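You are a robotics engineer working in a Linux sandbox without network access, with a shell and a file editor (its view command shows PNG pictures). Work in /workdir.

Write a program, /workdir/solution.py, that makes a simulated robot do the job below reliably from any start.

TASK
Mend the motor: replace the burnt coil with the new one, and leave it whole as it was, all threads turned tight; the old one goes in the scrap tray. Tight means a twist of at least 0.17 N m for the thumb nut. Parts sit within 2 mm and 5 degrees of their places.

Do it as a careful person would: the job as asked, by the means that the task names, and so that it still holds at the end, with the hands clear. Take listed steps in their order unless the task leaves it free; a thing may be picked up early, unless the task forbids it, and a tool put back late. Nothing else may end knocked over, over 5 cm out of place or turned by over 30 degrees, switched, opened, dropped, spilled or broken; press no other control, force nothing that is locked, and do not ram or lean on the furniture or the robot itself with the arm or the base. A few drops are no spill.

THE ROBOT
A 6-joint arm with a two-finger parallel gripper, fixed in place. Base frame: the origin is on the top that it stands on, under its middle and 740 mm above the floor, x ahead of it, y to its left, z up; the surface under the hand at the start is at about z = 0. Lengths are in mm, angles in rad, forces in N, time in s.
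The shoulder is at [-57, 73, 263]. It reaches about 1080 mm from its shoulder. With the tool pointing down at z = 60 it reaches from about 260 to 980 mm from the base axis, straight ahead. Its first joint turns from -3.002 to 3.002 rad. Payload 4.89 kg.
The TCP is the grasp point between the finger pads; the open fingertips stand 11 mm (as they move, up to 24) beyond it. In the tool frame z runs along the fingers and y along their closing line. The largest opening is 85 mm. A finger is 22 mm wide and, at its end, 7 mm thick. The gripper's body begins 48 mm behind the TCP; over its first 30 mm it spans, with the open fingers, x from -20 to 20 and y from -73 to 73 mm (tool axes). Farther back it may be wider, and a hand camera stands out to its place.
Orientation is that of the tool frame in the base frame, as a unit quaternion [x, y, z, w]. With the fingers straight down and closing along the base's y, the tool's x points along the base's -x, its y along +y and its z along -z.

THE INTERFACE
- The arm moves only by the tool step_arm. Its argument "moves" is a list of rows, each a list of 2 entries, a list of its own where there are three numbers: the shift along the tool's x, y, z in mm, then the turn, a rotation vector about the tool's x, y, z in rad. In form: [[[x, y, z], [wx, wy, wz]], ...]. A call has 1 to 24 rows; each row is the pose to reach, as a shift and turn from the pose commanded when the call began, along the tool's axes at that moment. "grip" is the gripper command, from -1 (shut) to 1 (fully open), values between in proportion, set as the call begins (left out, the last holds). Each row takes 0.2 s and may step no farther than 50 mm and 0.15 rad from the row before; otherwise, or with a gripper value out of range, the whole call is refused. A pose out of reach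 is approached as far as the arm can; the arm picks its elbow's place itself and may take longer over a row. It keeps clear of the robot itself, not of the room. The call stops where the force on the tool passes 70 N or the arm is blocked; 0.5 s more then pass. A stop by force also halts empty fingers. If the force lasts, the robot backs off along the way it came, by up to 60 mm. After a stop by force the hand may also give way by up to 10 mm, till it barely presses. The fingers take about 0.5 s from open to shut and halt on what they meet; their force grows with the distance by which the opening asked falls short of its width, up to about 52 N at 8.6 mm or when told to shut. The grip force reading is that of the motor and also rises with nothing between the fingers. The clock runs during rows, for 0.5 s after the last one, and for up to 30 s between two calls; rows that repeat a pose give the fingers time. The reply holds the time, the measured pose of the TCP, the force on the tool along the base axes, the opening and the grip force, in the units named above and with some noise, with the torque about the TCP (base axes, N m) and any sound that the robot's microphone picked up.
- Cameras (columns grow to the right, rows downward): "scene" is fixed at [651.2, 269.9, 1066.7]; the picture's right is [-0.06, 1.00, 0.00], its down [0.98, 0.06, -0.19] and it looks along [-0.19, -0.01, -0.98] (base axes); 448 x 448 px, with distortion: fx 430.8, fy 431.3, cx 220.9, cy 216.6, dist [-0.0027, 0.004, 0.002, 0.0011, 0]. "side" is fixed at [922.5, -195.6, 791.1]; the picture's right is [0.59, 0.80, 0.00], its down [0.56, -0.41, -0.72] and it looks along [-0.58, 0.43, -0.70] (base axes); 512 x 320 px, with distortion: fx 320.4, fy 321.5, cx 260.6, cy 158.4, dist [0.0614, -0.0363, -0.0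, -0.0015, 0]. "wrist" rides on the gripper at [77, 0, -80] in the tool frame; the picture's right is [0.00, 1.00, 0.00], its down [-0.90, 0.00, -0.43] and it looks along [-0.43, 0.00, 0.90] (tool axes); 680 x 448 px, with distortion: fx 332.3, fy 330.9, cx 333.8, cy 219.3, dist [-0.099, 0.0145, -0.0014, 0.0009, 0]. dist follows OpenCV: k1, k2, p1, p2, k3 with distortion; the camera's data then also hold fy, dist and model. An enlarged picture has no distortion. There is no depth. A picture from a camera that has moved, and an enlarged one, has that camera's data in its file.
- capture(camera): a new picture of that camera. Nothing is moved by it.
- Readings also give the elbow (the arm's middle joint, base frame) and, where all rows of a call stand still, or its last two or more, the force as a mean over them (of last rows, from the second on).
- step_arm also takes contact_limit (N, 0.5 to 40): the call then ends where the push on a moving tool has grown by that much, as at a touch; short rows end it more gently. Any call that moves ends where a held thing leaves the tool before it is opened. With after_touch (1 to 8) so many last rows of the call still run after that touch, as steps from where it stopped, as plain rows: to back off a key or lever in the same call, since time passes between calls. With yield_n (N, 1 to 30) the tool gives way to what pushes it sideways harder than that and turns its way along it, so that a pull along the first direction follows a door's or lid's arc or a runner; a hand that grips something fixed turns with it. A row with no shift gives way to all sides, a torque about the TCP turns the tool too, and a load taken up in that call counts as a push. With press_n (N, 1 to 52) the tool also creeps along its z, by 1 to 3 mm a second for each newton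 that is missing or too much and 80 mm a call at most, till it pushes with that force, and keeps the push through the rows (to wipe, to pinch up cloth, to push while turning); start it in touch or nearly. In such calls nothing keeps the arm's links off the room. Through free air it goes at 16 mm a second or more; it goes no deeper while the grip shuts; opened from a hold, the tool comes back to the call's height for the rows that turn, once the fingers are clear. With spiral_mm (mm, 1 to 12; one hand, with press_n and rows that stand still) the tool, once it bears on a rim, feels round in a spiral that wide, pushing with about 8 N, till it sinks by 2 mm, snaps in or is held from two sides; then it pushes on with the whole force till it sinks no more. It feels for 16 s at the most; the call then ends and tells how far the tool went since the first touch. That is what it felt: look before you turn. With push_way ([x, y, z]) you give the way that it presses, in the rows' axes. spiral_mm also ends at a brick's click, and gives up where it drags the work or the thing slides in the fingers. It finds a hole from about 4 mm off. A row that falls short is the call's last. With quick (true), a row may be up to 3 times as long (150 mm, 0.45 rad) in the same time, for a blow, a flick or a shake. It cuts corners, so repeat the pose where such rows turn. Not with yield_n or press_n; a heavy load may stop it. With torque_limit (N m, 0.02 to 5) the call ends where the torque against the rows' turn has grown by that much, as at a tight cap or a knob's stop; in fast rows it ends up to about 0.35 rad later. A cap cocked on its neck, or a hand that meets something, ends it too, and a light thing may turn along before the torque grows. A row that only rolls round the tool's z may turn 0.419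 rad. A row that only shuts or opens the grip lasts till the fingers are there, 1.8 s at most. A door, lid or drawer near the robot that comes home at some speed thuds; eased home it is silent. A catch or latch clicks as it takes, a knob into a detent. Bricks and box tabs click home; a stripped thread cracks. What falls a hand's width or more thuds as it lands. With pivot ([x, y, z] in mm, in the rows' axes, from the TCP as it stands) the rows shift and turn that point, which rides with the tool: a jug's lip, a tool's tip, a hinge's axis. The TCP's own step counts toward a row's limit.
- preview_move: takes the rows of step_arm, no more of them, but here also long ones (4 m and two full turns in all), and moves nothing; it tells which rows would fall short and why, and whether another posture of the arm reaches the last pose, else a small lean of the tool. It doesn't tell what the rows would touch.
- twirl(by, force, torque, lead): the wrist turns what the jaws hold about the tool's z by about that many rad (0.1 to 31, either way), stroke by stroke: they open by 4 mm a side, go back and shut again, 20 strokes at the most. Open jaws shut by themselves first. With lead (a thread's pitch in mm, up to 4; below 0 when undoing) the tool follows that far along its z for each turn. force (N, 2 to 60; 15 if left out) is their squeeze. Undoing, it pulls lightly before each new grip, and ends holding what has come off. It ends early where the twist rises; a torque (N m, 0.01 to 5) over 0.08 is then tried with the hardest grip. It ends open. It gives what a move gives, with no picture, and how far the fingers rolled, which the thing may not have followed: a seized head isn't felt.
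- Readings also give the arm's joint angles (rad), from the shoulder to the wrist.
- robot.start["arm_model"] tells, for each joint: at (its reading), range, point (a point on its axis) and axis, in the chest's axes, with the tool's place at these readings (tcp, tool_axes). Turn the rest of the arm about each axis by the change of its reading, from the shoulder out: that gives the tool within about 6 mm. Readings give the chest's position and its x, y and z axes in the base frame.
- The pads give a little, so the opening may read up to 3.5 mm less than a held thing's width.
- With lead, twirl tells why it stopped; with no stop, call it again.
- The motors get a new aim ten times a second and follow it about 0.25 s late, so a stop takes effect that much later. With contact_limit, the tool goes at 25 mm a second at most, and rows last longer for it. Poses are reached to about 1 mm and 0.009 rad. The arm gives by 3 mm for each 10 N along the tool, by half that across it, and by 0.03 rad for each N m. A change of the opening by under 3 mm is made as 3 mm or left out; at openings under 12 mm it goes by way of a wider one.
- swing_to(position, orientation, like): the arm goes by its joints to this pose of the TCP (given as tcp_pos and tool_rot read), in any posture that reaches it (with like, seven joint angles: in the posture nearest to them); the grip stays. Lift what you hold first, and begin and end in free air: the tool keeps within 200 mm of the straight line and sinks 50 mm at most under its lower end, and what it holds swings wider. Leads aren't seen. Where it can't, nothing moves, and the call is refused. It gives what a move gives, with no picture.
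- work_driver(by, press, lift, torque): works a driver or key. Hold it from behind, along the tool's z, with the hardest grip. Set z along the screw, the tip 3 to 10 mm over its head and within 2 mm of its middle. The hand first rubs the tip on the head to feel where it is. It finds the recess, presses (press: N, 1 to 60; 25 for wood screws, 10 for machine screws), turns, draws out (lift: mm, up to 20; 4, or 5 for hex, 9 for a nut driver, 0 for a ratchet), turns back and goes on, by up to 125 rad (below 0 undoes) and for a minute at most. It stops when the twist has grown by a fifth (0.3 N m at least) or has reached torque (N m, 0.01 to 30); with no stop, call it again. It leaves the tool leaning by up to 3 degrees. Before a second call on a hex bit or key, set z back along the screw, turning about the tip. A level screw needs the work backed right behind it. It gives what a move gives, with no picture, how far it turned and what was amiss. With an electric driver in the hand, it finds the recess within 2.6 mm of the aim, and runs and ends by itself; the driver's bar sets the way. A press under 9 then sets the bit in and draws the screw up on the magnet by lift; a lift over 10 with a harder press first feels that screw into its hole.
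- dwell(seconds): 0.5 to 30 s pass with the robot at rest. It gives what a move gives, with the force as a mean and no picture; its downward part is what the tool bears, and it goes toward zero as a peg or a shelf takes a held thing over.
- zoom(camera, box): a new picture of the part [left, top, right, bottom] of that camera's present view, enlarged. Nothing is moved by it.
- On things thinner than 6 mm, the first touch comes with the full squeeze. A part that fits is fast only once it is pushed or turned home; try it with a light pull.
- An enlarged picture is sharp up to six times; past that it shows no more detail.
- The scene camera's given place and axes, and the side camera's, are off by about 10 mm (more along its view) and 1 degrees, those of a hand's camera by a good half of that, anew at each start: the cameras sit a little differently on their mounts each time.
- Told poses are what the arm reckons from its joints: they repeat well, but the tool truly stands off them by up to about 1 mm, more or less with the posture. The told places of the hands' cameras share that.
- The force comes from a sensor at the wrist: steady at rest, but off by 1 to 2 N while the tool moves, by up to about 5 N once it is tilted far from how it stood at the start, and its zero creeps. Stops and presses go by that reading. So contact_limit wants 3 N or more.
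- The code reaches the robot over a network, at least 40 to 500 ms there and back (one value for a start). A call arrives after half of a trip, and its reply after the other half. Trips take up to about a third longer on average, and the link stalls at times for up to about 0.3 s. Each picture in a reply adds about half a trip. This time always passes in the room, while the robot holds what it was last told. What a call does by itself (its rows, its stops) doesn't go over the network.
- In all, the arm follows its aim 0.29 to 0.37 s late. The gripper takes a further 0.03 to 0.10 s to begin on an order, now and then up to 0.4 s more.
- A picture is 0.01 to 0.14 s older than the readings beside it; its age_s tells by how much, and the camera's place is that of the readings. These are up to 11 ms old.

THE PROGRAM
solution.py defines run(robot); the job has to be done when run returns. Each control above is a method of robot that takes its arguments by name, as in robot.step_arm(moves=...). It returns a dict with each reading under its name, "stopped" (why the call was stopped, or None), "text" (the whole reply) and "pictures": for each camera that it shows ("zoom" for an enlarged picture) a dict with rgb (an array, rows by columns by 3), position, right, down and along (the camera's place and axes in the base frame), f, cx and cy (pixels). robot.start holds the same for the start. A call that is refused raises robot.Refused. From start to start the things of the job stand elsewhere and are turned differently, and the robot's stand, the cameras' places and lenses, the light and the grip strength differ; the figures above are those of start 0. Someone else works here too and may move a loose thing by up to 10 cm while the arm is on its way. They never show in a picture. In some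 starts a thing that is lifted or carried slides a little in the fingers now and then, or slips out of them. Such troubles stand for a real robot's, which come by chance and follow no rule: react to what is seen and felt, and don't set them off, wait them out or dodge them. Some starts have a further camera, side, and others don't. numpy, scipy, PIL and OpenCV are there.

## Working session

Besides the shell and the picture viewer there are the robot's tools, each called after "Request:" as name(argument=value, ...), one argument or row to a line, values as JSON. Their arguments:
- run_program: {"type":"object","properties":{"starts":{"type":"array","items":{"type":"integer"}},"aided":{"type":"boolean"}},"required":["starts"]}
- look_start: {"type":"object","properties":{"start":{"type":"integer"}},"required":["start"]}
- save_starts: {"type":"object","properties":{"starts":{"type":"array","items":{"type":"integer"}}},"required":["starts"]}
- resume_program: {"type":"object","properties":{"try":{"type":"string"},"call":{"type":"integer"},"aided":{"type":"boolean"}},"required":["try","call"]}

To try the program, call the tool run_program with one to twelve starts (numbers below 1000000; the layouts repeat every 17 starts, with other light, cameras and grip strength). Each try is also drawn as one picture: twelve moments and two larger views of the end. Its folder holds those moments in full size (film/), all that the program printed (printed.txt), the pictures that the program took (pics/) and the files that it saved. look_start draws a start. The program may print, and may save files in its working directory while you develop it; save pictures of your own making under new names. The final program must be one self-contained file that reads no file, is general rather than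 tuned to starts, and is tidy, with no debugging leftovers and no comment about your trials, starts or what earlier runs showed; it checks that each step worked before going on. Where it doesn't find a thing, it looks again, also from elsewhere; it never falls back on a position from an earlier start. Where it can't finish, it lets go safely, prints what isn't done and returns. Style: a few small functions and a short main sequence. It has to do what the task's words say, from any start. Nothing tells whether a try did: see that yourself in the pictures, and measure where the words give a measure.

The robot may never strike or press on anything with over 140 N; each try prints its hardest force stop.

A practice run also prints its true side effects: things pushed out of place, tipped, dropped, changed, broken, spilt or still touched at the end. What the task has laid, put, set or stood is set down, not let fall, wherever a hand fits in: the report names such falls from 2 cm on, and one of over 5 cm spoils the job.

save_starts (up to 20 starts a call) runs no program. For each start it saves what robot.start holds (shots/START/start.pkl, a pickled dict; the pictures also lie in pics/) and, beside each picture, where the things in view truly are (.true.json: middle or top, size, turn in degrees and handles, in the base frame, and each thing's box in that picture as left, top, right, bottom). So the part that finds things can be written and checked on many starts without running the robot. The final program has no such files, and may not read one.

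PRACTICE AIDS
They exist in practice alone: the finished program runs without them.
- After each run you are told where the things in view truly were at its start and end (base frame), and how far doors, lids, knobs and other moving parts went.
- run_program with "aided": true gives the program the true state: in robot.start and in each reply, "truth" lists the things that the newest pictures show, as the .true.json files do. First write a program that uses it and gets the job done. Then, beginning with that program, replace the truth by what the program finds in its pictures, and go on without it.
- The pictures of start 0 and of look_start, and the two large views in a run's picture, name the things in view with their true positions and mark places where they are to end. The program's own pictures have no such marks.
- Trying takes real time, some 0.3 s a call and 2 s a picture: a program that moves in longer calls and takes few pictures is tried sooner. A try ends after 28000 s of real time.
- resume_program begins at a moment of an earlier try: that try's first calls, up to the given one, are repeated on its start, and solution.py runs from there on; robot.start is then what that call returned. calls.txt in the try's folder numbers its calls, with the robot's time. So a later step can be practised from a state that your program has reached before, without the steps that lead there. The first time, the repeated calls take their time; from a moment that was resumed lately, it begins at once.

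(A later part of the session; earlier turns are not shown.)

```bash
cd /workdir && cat src/d_arm.py src/e_hands.py
```

```text
# ---------------------------------------------------------------- the arm

STILL = (ZERO, ZERO)
WRIST_END = 2.8   # how far the last joint is turned either way
CLEAR = 185.0     # at this height the empty hand passes over the whole motor,
HIGH = 285.0      # and at this one over everything on the table
GIVE = 0.3        # mm by which the arm gives along the tool for each newton


class Mishap(Exception):
    """Something went wrong that another attempt may put right."""


class Arm:
    def __init__(self, robot):
        self.robot = robot
        self.mount = np.zeros(6)   # the error of the wrist camera's told pose
        self.load = None           # the part in the fingers,
        self.hold = None           # its pose in the tool's frame
        self.hold_seen = None      # and the same as the camera saw it when it was taken
        self.read(robot.start)
        self.aim = self.pose
        self.picture = robot.start["pictures"]["wrist"]
        self.camera = self.pose.inverse() @ camera_pose(self.picture)

    def read(self, reply):
        self.reply = reply
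        self.pose = Pose(np.array(reply["tcp_pos"], float), Rotation.from_quat(reply["tool_rot"]).as_matrix())
        self.width, self.wrist = reply["width"], reply["joint angles"][-1]
        rough = reply["joint angles"][0] - self.wrist
        self.yaw = rough + wrap(bearing(self.pose.rot[:, 1]) - np.pi / 2 - rough)
        self.pitch = np.arctan2(self.pose.rot[2, 0], -self.pose.rot[2, 2])

    def step(self, rows, opening=None, **options):
        """One call. Keeps track of the commanded pose and of the load; tells whether it ended early."""
        if opening is not None:
            options["grip"] = float(np.clip(opening / 42.5 - 1, -1, 1))
        self.read(self.robot.step_arm(moves=np.array(rows, float).tolist(), **options))
        aim = self.aim @ Pose(rows[-1][0], turn(rows[-1][1]))
        error = np.r_[self.pose.pos - aim.pos, rotvec(self.pose.rot @ aim.rot.T)]
        stopped = bool(self.reply["stopped"]) or np.linalg.norm(error[:3]) > 8
        self.aim = self.pose if stopped else aim.nudged(0.15 * error)
        if "press_n" in options:
            self.aim = self.pose.nudged(np.r_[0, 0, -GIVE * max(0.0, self.reply["ft_force"][2]), ZERO])
        if self.load and (self.width < self.load.width - 6 or "left the tool" in str(self.reply["stopped"])):
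            part, self.load = self.load, None
            part.pose = upright(level(self.pose.pos))
            raise Mishap(f"the {part.name} slipped out of the fingers")
        return stopped

    def row_to(self, pos, yaw, pitch):
        row = self.aim.inverse() @ Pose(pos, tool_axes(yaw, pitch))
        return row.pos, rotvec(row.rot)

    def move(self, pos, yaw=None, pitch=0.0, stride=40.0, **options):
        """A straight move. With a contact_limit it tells whether it touched; without, it has to arrive."""
        here, goal = np.r_[self.aim.pos, self.yaw, self.pitch], np.r_[pos, self.yaw if yaw is None else yaw, pitch]
        count = int(max(np.linalg.norm((goal - here)[:3]) / stride, np.linalg.norm((goal - here)[3:]) / 0.13)) + 1
        way = [*np.linspace(here, goal, count + 1)[1:], goal]
        for stretch in np.array_split(way, len(way) // 23 + 1):
            if self.step([self.row_to(p[:3], *p[3:]) for p in stretch], **options):
                if "contact_limit" not in options:
                    raise Mishap("the arm was stopped on its way")
                return True
        return False

    def rise(self, height, **options):
        """Straight up to this height, if the tool is below it."""
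        if self.aim.pos[2] < height - 1:
            return self.move(level(self.aim.pos, height), self.yaw, self.pitch, **options)

    def travel(self, pos, yaw, pitch=0.0, over=CLEAR, **options):
        """Up to the height over, across, and down to pos."""
        if apart(pos, self.aim.pos) > 10 or abs(yaw - self.yaw) + abs(pitch - self.pitch) > 0.1:
            self.rise(over)
            self.move(level(pos, max(over, pos[2])), yaw, pitch, **options)
        if np.linalg.norm(pos - self.aim.pos) > 0.5:
            self.move(pos, yaw, pitch, **options)

    def roll(self, angle, screw=False, stride=0.4, **options):
        """Turns about the tool's axis, clockwise as seen from above; with screw it follows the thread."""
        sink = PITCH / (2 * np.pi) * screw
        turns = np.linspace(0, angle, int(abs(angle) / stride) + 2)[1:]
        return any(self.step([(a * sink * UP, a * UP) for a in stretch - (stretch[0] - turns[0])], **options)
                   for stretch in np.array_split(turns, len(turns) // 25 + 1))

    def jaws(self, opening):
        self.step([STILL], opening=opening)

    def grip(self, part):
        self.jaws(0)
        if abs(self.width - part.width) > 4:
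            raise Mishap(f"the fingers missed the {part.name}")

    def twirl(self, **options):
        self.read(self.robot.twirl(**options))
        self.aim = self.pose
        return self.reply

    def let_go(self, opening):
        if self.load:
            self.load.pose, self.load = self.pose @ self.hold, None
        self.jaws(opening)

    def reaches(self, pos, yaw, pitch):
        moves = np.array([self.row_to(pos, yaw, pitch)]).tolist()
        return "fall short" not in self.robot.preview_move(moves=moves)["text"]

    def look(self, screens=(), at=None, zoom=1.0):
        """A wrist picture; with zoom, one enlarged about the point at."""
        if zoom > 1:
            seen, size = (self.pose @ self.camera).inverse()(at), np.array(self.picture["rgb"].shape[1::-1])
            middle = seen[:2] / seen[2] * self.picture["f"] + [self.picture["cx"], self.picture["cy"]]
            corner = np.clip(middle - size / zoom / 2, 0, size - size / zoom)
            frame = np.r_[corner, corner + size / zoom].astype(int).tolist()
            picture = self.robot.zoom(camera="wrist", box=frame)["pictures"]["zoom"]
        else:
            picture = self.robot.capture(camera="wrist")["pictures"]["wrist"]
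        return Shot(picture, self.mount, [(self.pose, finger_solids(self.width)), *screens])

    def hover(self, place, height, yaw=0.0):
        """Takes the open hand to over place, or as near to that as the arm goes with ease."""
        reach = np.clip(apart(place, ZERO), 320 + height / 5, 960 - height / 2.5)
        yaw = np.clip(yaw, bearing(place) - 2.3, bearing(place) + 2.3)
        self.travel(reach * heading(bearing(place)) + height * UP, yaw, over=min(height, HIGH), opening=85)
# ---------------------------------------------------------------- finding, taking and setting down

# Places from which the wrist camera sees the table: x, y, height, yaw.
LOOKOUTS = [(500, 120, 400, np.pi / 2), (500, -100, 400, np.pi / 2), (700, 150, 340, 0.0),
            (460, 100, 380, 0.0), (500, 0, 400, -np.pi / 2), (450, 300, 400, np.pi / 2)]
PITCH_RANGE = (-0.55, 1.0)   # the camera limits it one way, the gripper's body the other
SURE = 0.6                   # the score from which a fit is trusted


def hand_points(opening):
    """Points over the fingers, the gripper's body, the camera and the wrist, in the tool's frame."""
    tip, inner = fingertip(opening), opening / 2
    fingers = [(x, side * y, z) for x in (-11, 0, 11) for side in (-1, 1)
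               for z, outer in ((tip, 7), (tip - 10, 9), (tip - 20, 12), (tip - 35, 24), (-48, 31), (-75, 31))
               for y in (inner, inner + outer / 2, inner + outer)]
    palm = [(x, y, -48) for x in (-20, 0, 20) for y in np.arange(-40, 41, 10)]
    camera = [(x, y, z) for x in (50, 65, 80, 95) for y in (-24, -8, 8, 24) for z in (-66, -100)]
    wrist = [radius * heading(a) + z * UP for a in np.arange(12) * np.pi / 6
             for radius, z in ((40, -80), (42, -120), (45, -160), (55, -210), (60, -260), (60, -310))]
    return np.array(fingers + palm + camera + wrist, float)


class Bench:
    """What is known of the things on the table, and the skills that need it."""

    def __init__(self, robot):
        self.arm = Arm(robot)
        self.propeller, self.cover, self.nuts = propeller(), cover(), [thumb_nut(), thumb_nut()]
        self.old_coil, self.new_coil, self.tray = burnt_coil(), new_coil(), scrap_tray()
        self.parts = [self.propeller, self.cover, *self.nuts, self.old_coil, self.new_coil, self.tray]
        self.motor, self.motor_solids = None, motor_solids()
        self.table = None    # the latest map of the bare table
        self.blocked = []    # grasps at which the hand met something unseen

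    def things(self, but):
        """The motor and the parts whose place is known, each as its pose and its solids."""
        known = [(p.pose, p.solids) for p in self.parts if p.pose and p not in (but, self.tray)]
        return known + [(self.motor, self.motor_solids)] if self.motor else []

    # -- finding

    def view(self, part, place, height, yaw=0.0, **framing):
        self.arm.hover(place, height, yaw)
        return self.arm.look(self.things(but=part), **framing)

    def wide_views(self, part):
        """Pictures in which to seek a part, each with the middle and reach of the search."""
        if part.pose:
            for yaw in (0.0, np.pi / 2, -np.pi / 2):
                yield self.view(part, part.pose.pos, 340, yaw), level(self.arm.pose.pos), 300
        for x, y, height, yaw in LOOKOUTS:
            yield self.view(part, (x, y), height, yaw), level((x, y)) + 50 * heading(yaw), 420

    def is_twin(self, part, pose):
        """Whether this is where the part's twin is."""
        return any(other is not part and other.name == part.name and other.pose
                   and apart(other.pose(8 * UP), pose(8 * UP)) < 15 for other in self.parts)

    def examine(self, part, place, yaw=0.0):
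        """The part's pose from two enlarged pictures, if it is at about this place."""
        framing = {"at": place + part.height / 2 * UP, "zoom": 130 / (part.size + 30)}
        shots = [self.view(part, place + side * heading(yaw + np.pi / 2), HIGH + place[2] / 2, yaw, **framing)
                 for side in (90, -70)]
        for pose, score in sightings(part, shots, place, 25, count=2):
            leaning, better = fit(part, pose, shots, FREE)
            if better > score + 0.15:
                pose, score = leaning, better
            if score > SURE and part.lowest(pose) > -6 and not self.is_twin(part, pose):
                if part.lowest(pose) < 3:
                    pose = fit(part, pose.nudged(np.r_[0, 0, -part.lowest(pose), ZERO]), shots, FLAT, (3, 2))[0]
                return pose

    def leads(self, part):
        """Places worth a close look, each with the yaw from which it was seen."""
        if part.pose:
            yield level(part.pose(part.height / 2 * UP), max(0.0, part.lowest(part.pose))), 0.0
        for shot, middle, half in self.wide_views(part):
            found = sightings(part, [shot], middle, half)
            if part.home and part.pose:
                for height in (BASE_TOP, part.home.pos[2]):
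                    found += sightings(part, [shot], level(self.motor.pos, height), 70, count=3)
            found = [f for f in found if f[1] > SURE - 0.1 and not self.is_twin(part, f[0])]
            for pose, _ in sorted(found, key=lambda f: -f[1])[:2]:
                yield level(pose(part.height / 2 * UP), max(0.0, part.lowest(pose))), self.arm.yaw

    def find(self, part):
        for place, yaw in self.leads(part):
            pose = self.examine(part, place, yaw)
            if pose:
                part.pose = pose
                return pose
        raise Mishap(f"the {part.name} was not found")

    # -- room

    def gap(self, points, but):
        """How near these points come to the motor or a part other than but."""
        return min(solid.gap(pose.inverse()(points)) for pose, solids in self.things(but) for solid in solids)

    def map_table(self):
        side = self.motor.pos + [30, -150, 0]
        self.arm.hover(side, 340)
        self.table = bare_table(self.arm.look(), side + [100, 0, 0], 330, 5)

    def free_spots(self, part):
        """Places to stand a part on, best first: near the motor, in easy reach and with room all round."""
        points, room = self.table
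        for other in self.parts:
            if other.pose and other is not part:
                room = np.minimum(room, np.linalg.norm((points - other.pose.pos)[:, :2], axis=1) - other.size)
        to_motor = np.linalg.norm((points - self.motor.pos)[:, :2], axis=1)
        usable = (room > part.size + 15) & (to_motor > 130) & (np.linalg.norm(points, axis=1) > 385)
        to_open = np.linalg.norm(points - np.average(points, 0, room ** 2), axis=1)
        cost = to_motor + 0.3 * to_open - 2 * np.minimum(room - part.size, 45)
        for point, *_ in self.blocked:
            usable &= np.linalg.norm((points - point)[:, :2], axis=1) > 40
        return points[usable][np.argsort(cost[usable])]

    # -- taking

    def grasps(self, part, pose):
        """Ways to take a part across its waist, as (cost, TCP, yaw, pitch).
        One that lies askew is taken so that pitching the tool will stand it up, or at least lay it on its side."""
        if np.sin(pose.tilt) > 0.1:
            yaws = bearing(pose.axis) + np.pi * np.arange(-1, 2)
        elif part is self.cover:
            yaws = wrap(pose.yaw, np.pi) + np.pi * np.arange(-1, 2)
        else:
            yaws = np.arange(-8, 9) * np.pi / 12
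        for yaw in (y for y in yaws if abs(y) < 2.3):
            lean = np.arctan2(pose.axis @ heading(yaw), pose.axis[2])
            for pitch in [lean, *np.arange(PITCH_RANGE[0], PITCH_RANGE[1] + 0.01, 0.05)]:
                slant = wrap(lean - pitch)
                after = self.release_pitch(slant)[1]
                if not PITCH_RANGE[0] <= pitch <= PITCH_RANGE[1] or after > 0.3:
                    continue
                pos = pose(part.waist * UP) - (part.grip - part.waist) * tool_axes(yaw, pitch)[:, 2]
                tips = pos[2] - fingertip(part.width) * np.cos(pitch) - 11 * abs(np.sin(pitch))
                pos = pos + max(0.0, part.lowest(pose) + 1.5 - tips) * UP
                cost = 40 * (abs(slant) > 0.03) + 20 * abs(pitch) + 100 * after + 2 * abs(yaw)
                yield cost, pos, yaw, pitch

    @staticmethod
    def release_pitch(slant):
        """For a part whose axis stands at this angle to the tool's: the pitch at which to set it down,
        and how far it then is from standing or, failing that, from lying on its side."""
        for stand in (0.0, np.copysign(np.pi / 2, slant)):
            pitch = np.clip(stand - slant, *PITCH_RANGE)
            if abs(slant + pitch - stand) < 0.3:
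                break
        return pitch, abs(slant + pitch - stand)

    def best_grasp(self, part, pose):
        points, ranked = hand_points(part.width + 14), []
        for cost, pos, yaw, pitch in self.grasps(part, pose):
            gap = self.gap(Pose(pos, tool_axes(yaw, pitch))(points), but=part)
            cost += 8 * max(0.0, 8 - gap) + 200 * (gap < -1)
            cost += sum(100 * (apart(pos, p) < 20 and abs(wrap(yaw - y, np.pi)) < 0.5) for p, y in self.blocked)
            if apart(pos - 250 * tool_axes(yaw, pitch)[:, 2], ZERO) > 325:
                ranked.append((cost, pos, yaw, pitch))
        for _, pos, yaw, pitch in sorted(ranked, key=lambda g: g[0])[:40]:
            if self.arm.reaches(pos, yaw, pitch):
                return pos, yaw, pitch
        raise Mishap(f"the {part.name} is out of reach")

    def close_on(self, part, pose):
        """Shuts the fingers on a part that has this pose, and notes how it sits in them."""
        arm = self.arm
        arm.grip(part)
        hold = arm.pose.inverse() @ pose
        arm.load, arm.hold = part, hold.nudged(np.r_[0, -hold(part.waist * UP)[1], 0, ZERO])
        arm.hold_seen = self.see_hold(arm.hold)

    def see_hold(self, guess):
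        arm = self.arm
        pose, score = fit(arm.load, arm.pose @ guess, [arm.look()], HELD, (14, 10, 7, 5, 3, 2, 2))
        return arm.pose.inverse() @ pose if score > SURE - 0.15 else None

    def check_hold(self):
        """Follows a part that has slid in the fingers."""
        arm = self.arm
        seen = self.see_hold(arm.hold_seen or arm.hold)
        if not seen or not arm.hold_seen:
            return
        slide = seen @ arm.hold_seen.inverse()
        twist = rotvec(slide.rot) * [1, 1, bool(arm.load.period)]
        waist = arm.hold(arm.load.waist * UP)
        if np.linalg.norm(slide(waist) - waist) > 1.2 or np.linalg.norm(twist) > 0.035:
            print(f"The {arm.load.name} has slid in the fingers.")
            arm.hold, arm.hold_seen = slide @ arm.hold, seen

    def pick_up(self, part, pose):
        """Takes a loose part that has this pose and lifts it a little."""
        arm = self.arm
        pos, yaw, pitch = self.best_grasp(part, pose)
        arm.travel(pos - 45 * tool_axes(yaw, pitch)[:, 2], yaw, pitch, opening=part.width + 16)
        seen, score = fit(part, pose, [arm.look(self.things(but=part))], FLAT, (12, 9, 6, 4, 3, 2, 2))
        shift = seen(part.waist * UP) - pose(part.waist * UP)
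        if score < SURE - 0.1 or np.linalg.norm(shift) > 5:
            raise Mishap(f"the {part.name} is not where it was")
        pos = pos + shift
        if arm.move(pos, yaw, pitch, stride=3, contact_limit=5) and np.linalg.norm(arm.pose.pos - pos) > 2.5:
            self.blocked.append((pos, yaw))
            raise Mishap(f"the hand met something on its way to the {part.name}")
        self.close_on(part, seen)
        arm.rise(pos[2] + 12, stride=5)

    @property
    def slant(self):
        """The angle between the held part's axis and the tool's, about the closing line."""
        axis = self.arm.hold.axis
        return np.arctan2(-axis[0], -axis[2])

    # -- setting down

    def tool_for(self, foot, yaw, pitch):
        """The TCP that puts the held part's foot at this place."""
        return foot - tool_axes(yaw, pitch) @ self.arm.hold.pos

    def height_for(self, lowest, pitch):
        """The TCP's height that puts the lowest point of the held part at this height."""
        return lowest - (self.arm.hold(self.arm.load.corners) @ tool_axes(0, pitch).T)[:, 2].min()

    def carry(self, place, yaw, pitch=0.0):
        """Takes the held part to over place: low over the table, and high only where the way leads past the motor."""
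        arm, last = self.arm, 0
        way = np.linspace(arm.aim.pos, self.tool_for(place, yaw, pitch), 30)
        near = [apart(point, self.motor.pos) < arm.load.size + 90 for point in way]
        for stop in [k for k in range(3, 26) if not near[k] and (near[k - 1] or near[k + 1])] + [29]:
            lowest = SHAFT_TOP + 8 if any(near[last:stop + 1]) else 50
            height, last = max(self.height_for(lowest, p) for p in (arm.pitch, 0.0, pitch)), stop
            arm.travel(level(way[stop], height), yaw, pitch, over=height)

    def set_down(self, place, yaw, pitch):
        """Lowers the held part from over place till it rests there, and lets it go."""
        arm, part = self.arm, self.arm.load
        pos = level(self.tool_for(place, yaw, pitch), self.height_for(place[2], pitch))
        if arm.aim.pos[2] > pos[2] + 60:
            arm.move(pos + 55 * UP, yaw, pitch)
        if not arm.move(pos + 10 * UP, yaw, pitch, stride=5, contact_limit=6):
            arm.move(pos - 12 * UP, yaw, pitch, stride=1.5, contact_limit=4)
        if arm.pose.pos[2] > pos[2] + 12:
            self.blocked.append((pos, yaw))
            raise Mishap(f"something is in the way of the {part.name}")
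        arm.let_go(part.width + 18)
        arm.move(arm.aim.pos - 45 * arm.aim.axis, yaw, pitch, stride=15)

    def park(self):
        """Sets the held part down on a free spot, as upright as the tool can turn it."""
        arm, part = self.arm, self.arm.load
        pitch = self.release_pitch(self.slant)[0]
        points, yaws = hand_points(part.width + 18), [0.0, 0.8, -0.8, 1.57, -1.57, 2.2, -2.2]
        choices = [(spot, yaw) for spot in self.free_spots(part)[::7][:60] for yaw in yaws]
        for spot, yaw in choices:
            pos = level(self.tool_for(spot, yaw, pitch), self.height_for(0, pitch))
            roomy = apart(pos - 250 * tool_axes(yaw, pitch)[:, 2], ZERO) > 360
            if roomy and self.gap(Pose(pos, tool_axes(yaw, pitch))(points), but=part) > 15 and arm.reaches(pos, yaw, pitch):
                self.carry(spot, yaw, pitch)
                return self.set_down(spot, yaw, pitch)
        raise Mishap(f"there is no free spot for the {part.name}")
```

```bash
cd /workdir && cat src/f_job.py src/z_dev.py dev/drops.py dev/rep.py
```

```text
# ---------------------------------------------------------------- the job

LOOSE = 34.0              # the opening at which the fingers turn freely between a nut and the shaft
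SNUG, TIGHT = 0.07, 0.3   # N m; the latter with a margin over the 0.17 that the task asks for


def locate_motor(bench):
    """Finds the motor by its propeller. Two opposite views cancel the error of the camera's mount."""
    arm, part = bench.arm, bench.propeller
    for shot, middle, half in bench.wide_views(part):
        for pose, score in sightings(part, [shot], level(middle, PROPELLER_SEAT), half, count=3)[:1]:
            if score < 0.4:
                continue
            shots = [bench.view(part, pose.pos, 300, yaw) for yaw in (np.pi / 2, -np.pi / 2)]
            views = [sightings(part, [s], level(pose.pos, PROPELLER_SEAT), 40, count=1)[0][0] for s in shots]
            pose = upright(level((views[0].pos + views[1].pos) / 2, PROPELLER_SEAT), views[0].yaw)
            pose, score = fit(part, pose, shots, FLAT, (30, 22, 16, 12, 9, 6, 4, 3, 2, 2), calibrate=True)
            if score > 0.8:
                part.home, part.pose, part.mounted = pose, pose, True
                bench.motor = upright(level(pose.pos))
                return
            arm.mount[:] = 0
    raise Mishap("the motor was not found")


def measure_motor(bench):
    """Measures the motor, and the camera's mount with it, on the cover's holes and nuts."""
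    part, place = shut_cover(), level(bench.motor.pos, COVER_SEAT)
    shots = [bench.view(part, place + [0, side, 0], height, yaw) for side, height, yaw in
             ((-70, 270, 0.0), (70, 270, 0.0), (0, CLEAR, np.pi / 2), (0, CLEAR, -np.pi / 2))]
    pose = sightings(part, shots[-1:], place, 10, count=1)[0][0]
    pose, score = fit(part, upright(place, wrap(pose.yaw, np.pi)), shots, FLAT, (9, 6, 5, 4, 3, 2, 2), calibrate=True)
    if score < 0.7:
        raise Mishap("the motor's cover was not made out")
    motor = bench.motor = upright(level(pose.pos), pose.yaw)
    seats = {bench.cover: COVER_SEAT * UP, bench.old_coil: COIL_SEAT * UP, bench.new_coil: COIL_SEAT * UP,
             bench.nuts[0]: (-STUD, 0, NUT_SEAT), bench.nuts[1]: (STUD, 0, NUT_SEAT)}
    for part, seat in seats.items():
        part.home = motor @ upright(seat)
        if part is not bench.new_coil:
            part.pose, part.mounted = part.home, True
    bench.propeller.home = upright(motor(PROPELLER_SEAT * UP), bench.propeller.home.yaw)


def straddle(bench, part, foot):
    """Brings the open fingers down round a part on the motor whose foot is at this height."""
    arm, pos, yaw = bench.arm, level(part.home.pos, foot + part.grip), bench.motor.yaw
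    arm.travel(pos + 30 * UP, yaw, opening=part.width + 16)
    if arm.move(pos, yaw, stride=3, contact_limit=6) and arm.pose.pos[2] > pos[2] + 2.5:
        raise Mishap(f"the hand met something on its way to the {part.name}")


def is_fast(arm):
    """Tries the gripped part with a light pull; one that is loose stays lifted."""
    start = arm.aim.pos
    held = arm.move(start + 6 * UP, stride=1, contact_limit=5)
    if held:
        arm.move(start)
    return held


def stroke(arm, nut, angle):
    """Takes a new grip on a nut and turns it by this angle; tells whether it met resistance."""
    if abs(arm.wrist + angle) > WRIST_END + 0.01:
        arm.jaws(LOOSE)
        arm.roll(-np.copysign(WRIST_END, angle) - arm.wrist)
    arm.grip(nut)
    if angle > 0:
        return arm.roll(angle, screw=True, torque_limit=0.15)
    return arm.roll(angle, screw=arm.aim.pos[2] < THREAD_TOP + nut.grip, torque_limit=0.7)


def unscrew(arm, nut):
    for _ in range(14):
        stroke(arm, nut, -2 * WRIST_END)
        if arm.aim.pos[2] > THREAD_TOP + nut.grip - 0.6 and not is_fast(arm):
            return
    raise Mishap("a thumb nut does not come off")


def take(bench, part):
    """Gets a part into the fingers, off its shaft or stud or from where it lies."""
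    arm, pose = bench.arm, part.pose if part.mounted else bench.find(part)
    if apart(pose.pos, part.home.pos) > 5 or pose.tilt > 0.15:
        return bench.pick_up(part, pose)
    straddle(bench, part, pose.pos[2])
    if part in bench.nuts:
        unscrew(arm, part)
        pose = upright(arm.pose.pos - part.grip * UP)
    bench.close_on(part, pose)
    part.mounted = False
    arm.rise(bench.height_for((STUD_TOP if part in bench.nuts else SHAFT_TOP) + 8, 0), stride=6)


def fetch(bench, part):
    """Gets a part into the fingers in line with the tool, standing it up first if need be."""
    for _ in range(4):
        take(bench, part)
        if abs(bench.slant) < 0.1:
            return
        bench.park()
    raise Mishap(f"the {part.name} could not be stood up")


def remove(bench, part):
    bench.map_table()
    take(bench, part)
    bench.park()


def scrap_old_coil(bench):
    coil, tray = bench.old_coil, bench.tray
    place = level(bench.find(tray).pos, TRAY_FLOOR)
    fetch(bench, coil)
    bench.carry(place, 0.0)
    bench.set_down(place, 0.0, 0.0)
    inside = bench.find(tray).inverse()(bench.find(coil)(20 * UP))
    if abs(inside[0]) > 48 or abs(inside[1]) > 33 or inside[2] > 38:
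        raise Mishap("the burnt coil is not in the scrap tray")


def insert(bench, part, rim, seat):
    """Fetches a part and lowers it onto the motor. Its foot may catch at the height rim, and is to end at seat."""
    arm, home = bench.arm, part.home
    bench.map_table()
    fetch(bench, part)

    def pose_for(height):
        yaw = wrap(home.yaw - Pose(ZERO, tool_axes(0) @ arm.hold.rot).yaw, part.period) if part.period else home.yaw
        pitch = -bench.slant if abs(bench.slant) > 0.02 else 0.0
        return bench.tool_for(level(home.pos, height), yaw, pitch), yaw, pitch

    bench.carry(home.pos, pose_for(rim)[1])
    top = STUD_TOP if part in bench.nuts else SHAFT_TOP
    arm.move(*pose_for(top + 8))
    bench.check_hold()
    if abs(bench.slant) > 0.12:
        raise Mishap(f"the {part.name} sits askew in the fingers")
    arm.move(*pose_for(top + 5))
    arm.move(*pose_for(rim + 4), stride=4, contact_limit=8)
    for _ in range(4):
        arm.move(*pose_for(seat - 2), stride=1.5, contact_limit=6)
        foot = (arm.pose @ arm.hold).pos[2]
        if foot < seat + 2:
            return
        if foot > rim - 2.5:
            arm.step([STILL] * 3, press_n=6, spiral_mm=3)
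            home = upright((arm.pose @ arm.hold).pos, home.yaw)
    raise Mishap(f"the {part.name} does not go into its place")


def confirm_seated(bench, part):
    """Lets go of a part on the motor and sees that it sits in its place."""
    bench.arm.let_go(part.width + 16)
    pose = bench.examine(part, part.home.pos)
    if not pose or apart(pose.pos, part.home.pos) > 2.5 or pose.pos[2] > part.home.pos[2] + 4 or pose.tilt > 0.08:
        part.pose = pose or part.pose
        raise Mishap(f"the {part.name} does not sit in its place")
    part.pose, part.mounted = part.home, True


def fit_new_coil(bench):
    insert(bench, bench.new_coil, 44, COIL_SEAT)
    confirm_seated(bench, bench.new_coil)


def fit_cover(bench):
    insert(bench, bench.cover, SHAFT_TOP - 19, COVER_SEAT)
    confirm_seated(bench, bench.cover)


def fit_nut(bench, nut):
    """Starts a nut on its stud and runs it down to just short of the cover."""
    arm = bench.arm
    if nut.mounted:
        return
    insert(bench, nut, STUD_TOP, THREAD_TOP)
    arm.load, nut.pose = None, upright(level(nut.home.pos, THREAD_TOP))
    first = WRIST_END - arm.wrist
    arm.roll(first, screw=True)
    arm.jaws(LOOSE)
    arm.move(level(nut.home.pos, THREAD_TOP + nut.grip - 0.4))
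    stroke(arm, nut, 2 * WRIST_END)
    if not is_fast(arm):
        arm.jaws(LOOSE)
        raise Mishap("a thumb nut has not taken its thread")
    nut.pose, nut.mounted = nut.home, True
    for angle in np.full(5, (34 - first - 2 * WRIST_END) / 5):
        if stroke(arm, nut, angle):
            break
    arm.jaws(LOOSE)
    arm.roll(-arm.wrist)


def tighten(bench, nut, torque):
    """Turns a nut on till it resists with this torque; tells how far it turned."""
    straddle(bench, nut, NUT_SEAT)
    turned = 0.0
    for _ in range(4):
        reply = bench.arm.twirl(by=16, lead=PITCH, force=25, torque=torque)
        turned += reply["fingers rolled"]
        if "torque asked for" in str(reply["stopped"]):
            return turned
    raise Mishap("a thumb nut does not get tight")


def tighten_nuts(bench):
    """The nut that comes down first tips the cover, so it is eased again till the other one is down too."""
    first, second = bench.nuts
    tighten(bench, first, SNUG)
    stroke(bench.arm, first, -1.5)
    bench.arm.jaws(LOOSE)
    tighten(bench, second, SNUG)
    for _ in range(5):
        if max([tighten(bench, nut, TIGHT) for nut in bench.nuts]) < 0.2:
            return
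    raise Mishap("the thumb nuts do not stay tight")


def press_home(bench, part):
    """Presses on top of a part with the shut fingers, ever harder; tells whether it snapped in."""
    arm, top = bench.arm, level(part.home.pos, part.home.pos[2] + part.height + fingertip(0))
    arm.rise(top[2] + 12)
    arm.jaws(0)
    arm.move(top - 3 * UP, stride=1.5, contact_limit=4)
    for force in (25, 38, 52):
        arm.step([STILL] * 8, press_n=force)
        snapped = "snap" in arm.reply["text"]
        if snapped:
            break
    arm.rise(top[2] + 15)
    return snapped


def fit_propeller(bench):
    arm, part = bench.arm, bench.propeller
    insert(bench, part, SHAFT_TOP, PROPELLER_SEAT + 1.5)
    arm.let_go(part.width + 16)
    if not press_home(bench, part):
        arm.jaws(part.width + 16)
        straddle(bench, part, PROPELLER_SEAT)
        arm.grip(part)
        if not is_fast(arm):
            raise Mishap("the propeller has not snapped onto the shaft")
    confirm_seated(bench, part)


def tidy_up(bench):
    """After a mishap: backs out, and sets down whatever is still held."""
    arm = bench.arm
    if arm.load:
        if apart(arm.pose.pos, bench.motor.pos) < 70:
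            arm.rise(bench.height_for(SHAFT_TOP + 8, arm.pitch), stride=6)
        bench.check_hold()
        bench.park()
    else:
        arm.jaws(max(arm.width + 10, LOOSE))
        arm.move(arm.aim.pos - 40 * arm.aim.axis, arm.yaw, arm.pitch, stride=10)


def attempt(bench, step, *args):
    """Does a step, and again after a mishap; tells whether it got done."""
    for count in range(8):
        try:
            if count:
                tidy_up(bench)
            step(bench, *args)
            return True
        except (Mishap, bench.arm.robot.Refused) as mishap:
            print(f"Trouble: {mishap}.")
    return False


def plan(bench):
    return [("finding the motor", locate_motor),
            ("taking off the propeller", remove, bench.propeller),
            ("measuring the motor", measure_motor),
            *[("taking off a thumb nut", remove, nut) for nut in bench.nuts],
            ("taking off the cover", remove, bench.cover),
            ("scrapping the burnt coil", scrap_old_coil),
            ("fitting the new coil", fit_new_coil),
            ("fitting the cover", fit_cover),
            *[("fitting a thumb nut", fit_nut, nut) for nut in bench.nuts],
            ("tightening the thumb nuts", tighten_nuts),
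            ("fitting the propeller", fit_propeller)]


def run(robot):
    bench = Bench(robot)
    steps = plan(bench)
    while steps and attempt(bench, *steps[0][1:]):
        steps.pop(0)
    if steps:
        attempt(bench, tidy_up)
        print("Not done: " + "; ".join(step[0] for step in steps) + ".")
    else:
        print("The motor is mended.")


# ================= development hooks =================
import pickle, time, functools
np.set_printoptions(suppress=True, precision=2, linewidth=200)
_log = open('log.txt', 'w', buffering=1)
_state = {'t': 0.0, 'calls': 0, 'truth': [], 'bench': None}
def _say(*a): print('%6.1f #%d' % (_state['t'], _state['calls']), *a, file=_log)
_print = print
def print(*a, **k):
    if not k: _say('PRINT', *a)
    _print(*a, **k)
def _show(p): return 'None' if p is None else '%s tilt %.1f yaw %.1f' % (p.pos, np.degrees(p.tilt), np.degrees(p.yaw))
class _Robot:
    def __init__(s, r): s._r = r; s.start = r.start; s.Refused = r.Refused
    def __getattr__(s, name):
        f = getattr(s._r, name)
        def g(**k):
            _state['calls'] += 1
            assert _state['t'] < _state.get('limit', 2000) and _state['calls'] < 3000, 'watchdog'
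            r = f(**k)
            _state['t'] = r.get('t', _state['t'])
            if name == 'step_arm':
                heard = [l for l in r['text'].split('\n') if 'heard' in l or 'spiral' in l or 'felt' in l or 'sank' in l]
                _say('   step', len(k['moves']), {a: (round(b, 2) if isinstance(b, float) else b) for a, b in k.items() if a != 'moves'}, r['tcp_pos'], 'j6', r['joint angles'][-1], 'F', r['ft_force'], 'Tz', r['ft_torque'][2], 'w', r['width'], (r['stopped'] or '')[:70], heard or '')
            if name == 'twirl':
                _say('  twirl', k, r['tcp_pos'], r.get('fingers rolled'), r['stopped'])
            if name in ('capture', 'zoom'):
                _state['truth'] = r.get('truth', []); _state['pic'] = r['pictures']['wrist' if name == 'capture' else 'zoom']
            return r
        return g
def _truth(name):
    return ' | '.join('%s tilt %s yaw %s z %s' % (t.get('centre'), t.get('tilt'), t.get('yaw'), t.get('foot_top_z')) for t in _state['truth'] if name.split()[-1] in t['name'] and (name.split()[-1] != 'coil' or name in t['name']))
_shots = []
_look = Arm.look
def _look2(self, screens=(), **k):
    s = _look(self, screens, **k); s.call = _state['calls']
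    names = {id(p.solids): p.name for p in _state['bench'].parts}
    _shots.append(dict(call=s.call, screens=[(tuple(q), names.get(id(so), 'motor')) for q, so in screens], at=k.get('at'), cam={k: v for k, v in _state['pic'].items() if k != 'rgb'}, tool=tuple(self.pose), width=self.width, mount=self.mount.copy(), truth=_state['truth'], load=self.load and self.load.name, hold=self.load and tuple(self.hold)))
    return s
Arm.look = _look2
_sightings = sightings
def sightings(part, shots, *a, **k):
    r = _sightings(part, shots, *a, **k)
    _say('  sight', part.name, [s.call for s in shots], '; '.join('%s %.2f' % (_show(p), s) for p, s in r[:3]))
    return r
_fit = fit
def fit(*a, **k):
    r = _fit(*a, **k); _state['score'] = r[1]
    if k.get('calibrate'): _say('  calib', _show(r[0]), round(r[1], 2), a[2][0].mount[:3], np.degrees(a[2][0].mount[3:]))
    return r
def _wrap(owner, name, post):
    f = owner[name] if isinstance(owner, dict) else getattr(owner, name)
    @functools.wraps(f)
    def g(*a, **k):
        r = f(*a, **k); post(r, *a); return r
    if isinstance(owner, dict): owner[name] = g
    else: setattr(owner, name, g)
_wrap(Bench, 'examine', lambda r, b, part, *a: _say(' examine', part.name, _show(r), 'TRUE', _truth(part.name)))
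_wrap(Bench, 'see_hold', lambda r, b, g: _say(' hold', b.arm.load.name, 'seen', r and (r.pos, np.degrees(rotvec(r.rot @ b.arm.hold.rot.T))), 'sc %.2f' % _state['score'], 'model', b.arm.hold.pos, 'world', _show(b.arm.pose @ b.arm.hold), 'TRUE', _truth(b.arm.load.name)))
_wrap(Bench, 'best_grasp', lambda r, b, part, pose: _say(' grasp', part.name, r[0], np.degrees(r[1:])))
_wrap(globals(), 'tighten', lambda r, b, n, t: _say(' tighten', t, 'turned', round(r, 2)))
_attempt = attempt
def attempt(bench, step, *args):
    _state['bench'] = bench
    _say('STEP', step.__name__, *[a.name for a in args])
    try: return _attempt(bench, step, *args)
    finally: pickle.dump(_shots, open('shots.pkl', 'wb'))
_run = run
def run(robot):
    try: _run(_Robot(robot))
    except Exception as e:
        import traceback; _say('CRASH', traceback.format_exc()); _print('CRASH', repr(e)[:150]); return
    if _state['bench'] and 'truth' in robot.start:
        arm = _state['bench'].arm; arm.look()
        for n in ('propeller', 'nut', 'cover', 'new coil', 'rotor'): _say('END', n, _truth(n))


# dev only: let things fall on purpose, to practise the recovery
_state['limit'] = 2400
_drop = {'rng': None, 'left': None, 'armed': False}
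_step0, _carry0 = Arm.step, Bench.carry
def _carry1(self, *a, **k):
    if _drop['rng'] is None:
        _drop['rng'] = np.random.default_rng(int(self.arm.robot.start['pictures']['wrist']['rgb'].sum()) % 100000 + SEED)
        _drop['left'] = dict(DROPS)
    n = self.arm.load.name
    _drop['armed'] = _drop['left'].get(n, 0) > 0 and _drop['rng'].random() < 0.6
    try: return _carry0(self, *a, **k)
    finally: _drop['armed'] = False
def _step1(self, rows, opening=None, **o):
    if _drop['armed'] and self.load and np.linalg.norm(rows[-1][0][:2]) > 30:
        _drop['armed'] = False; _drop['left'][self.load.name] -= 1
        k = int(_drop['rng'].integers(0, len(rows) - 1)); part = self.load
        if k:
            _step0(self, rows[:k])
            base = Pose(rows[k - 1][0], turn(rows[k - 1][1])).inverse()
            rows = [base @ Pose(r[0], turn(r[1])) for r in rows[k:]]; rows = [(r.pos, rotvec(r.rot)) for r in rows]
        _say('DROP', part.name, self.pose.pos); self.load = None
        _step0(self, rows[:3], opening=part.width + 10); self.load = part
        return _step0(self, [STILL], opening=0)
    return _step0(self, rows, opening, **o)
Arm.step, Bench.carry = _step1, _carry1
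SEED = 0
DROPS = {'thumb nut': 2, 'cover': 1, 'propeller': 1, 'burnt coil': 1, 'new coil': 1}
import sys,time,glob,pickle; sys.path.insert(0,'/workdir/dev')
exec(''.join(open(f).read() for f in sorted(glob.glob('/workdir/src/[a-f]_*.py'))))
np.set_printoptions(suppress=True, precision=2, linewidth=200)
def grid(ims,out,cols):
    H=max(i.shape[0] for i in ims); W=max(i.shape[1] for i in ims)
    ims=[cv2.cvtColor(i,cv2.COLOR_GRAY2RGB) if i.ndim==2 else i for i in ims]
    ims=[np.pad(i,((0,H-i.shape[0]),(0,W-i.shape[1]),(0,0))) for i in ims]
    while len(ims)%cols: ims.append(ims[0]*0)
    cv2.imwrite(out,np.vstack([np.hstack(ims[i:i+cols]) for i in range(0,len(ims),cols)])[...,::-1])
SOLIDS={p.name:p.solids for p in (propeller(),thumb_nut(),cover(),new_coil(),burnt_coil(),scrap_tray())}; SOLIDS['motor']=motor_solids()
class Run:
    def __init__(s,name):
        s.dir=glob.glob('/workdir/runs/'+name+'*')[0] if not name.startswith('/') else name
        s.meta={m['call']:m for m in pickle.load(open(s.dir+'/shots.pkl','rb'))}
        s.files=dict(zip(sorted(s.meta),sorted([f for f in glob.glob(s.dir+'/pics/*_wrist.png')+glob.glob(s.dir+'/pics/*_zoom.png') if '/000_' not in f],key=lambda f:int(f.split('/')[-1].split('_')[0]))))
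    def shot(s,c,mount=None,screens=None):
        m=s.meta[c]; p=dict(m['cam']); p['rgb']=cv2.imread(s.files[c])[...,::-1]
        scr=[(Pose(*m['tool']),finger_solids(m['width']))]+(screens if screens is not None else [(Pose(*q),SOLIDS[n]) for q,n in m.get('screens',[])])
        sh=Shot(p,m['mount'].copy() if mount is None else mount,scr); sh.tool=Pose(*m['tool']); sh.meta=m; sh.raw=p['rgb']; return sh
def draw(sh,part,pose,img=None,sc=2):
    img=cv2.resize(sh.raw,None,fx=sc,fy=sc,interpolation=cv2.INTER_CUBIC) if img is None else img
    for s in part.solids:
        P,N=outline(s,part,pose,sh)
        for u in sh.project(pose(P)): cv2.circle(img,tuple(((u+0.5)*sc-0.5).round().astype(int).tolist()),1,(255,0,255) if s.tint else (0,255,0),-1)
    return img
def crop(sh,part,pose,size=400,half=None):
    u=sh.project(pose(part.corners)); c=(u.min(0)+u.max(0))/2; h=half or max(np.ptp(u,axis=0))*0.65+4; sc=size/(2*h)
    A=np.array([[sc,0,size/2-c[0]*sc],[0,sc,size/2-c[1]*sc]]); img=cv2.warpAffine(sh.raw,A,(size,size),flags=cv2.INTER_CUBIC)
    for s in part.solids:
        P,N=outline(s,part,pose,sh)
        for v in sh.project(pose(P)): cv2.circle(img,tuple((A@np.r_[v,1]).round().astype(int).tolist()),1,(255,0,255) if s.tint else (0,255,0),-1)
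    return img
def show(pose): return '%s tilt %.1f yaw %.1f'%(pose.pos.round(2),np.degrees(pose.tilt),np.degrees(pose.yaw))
```

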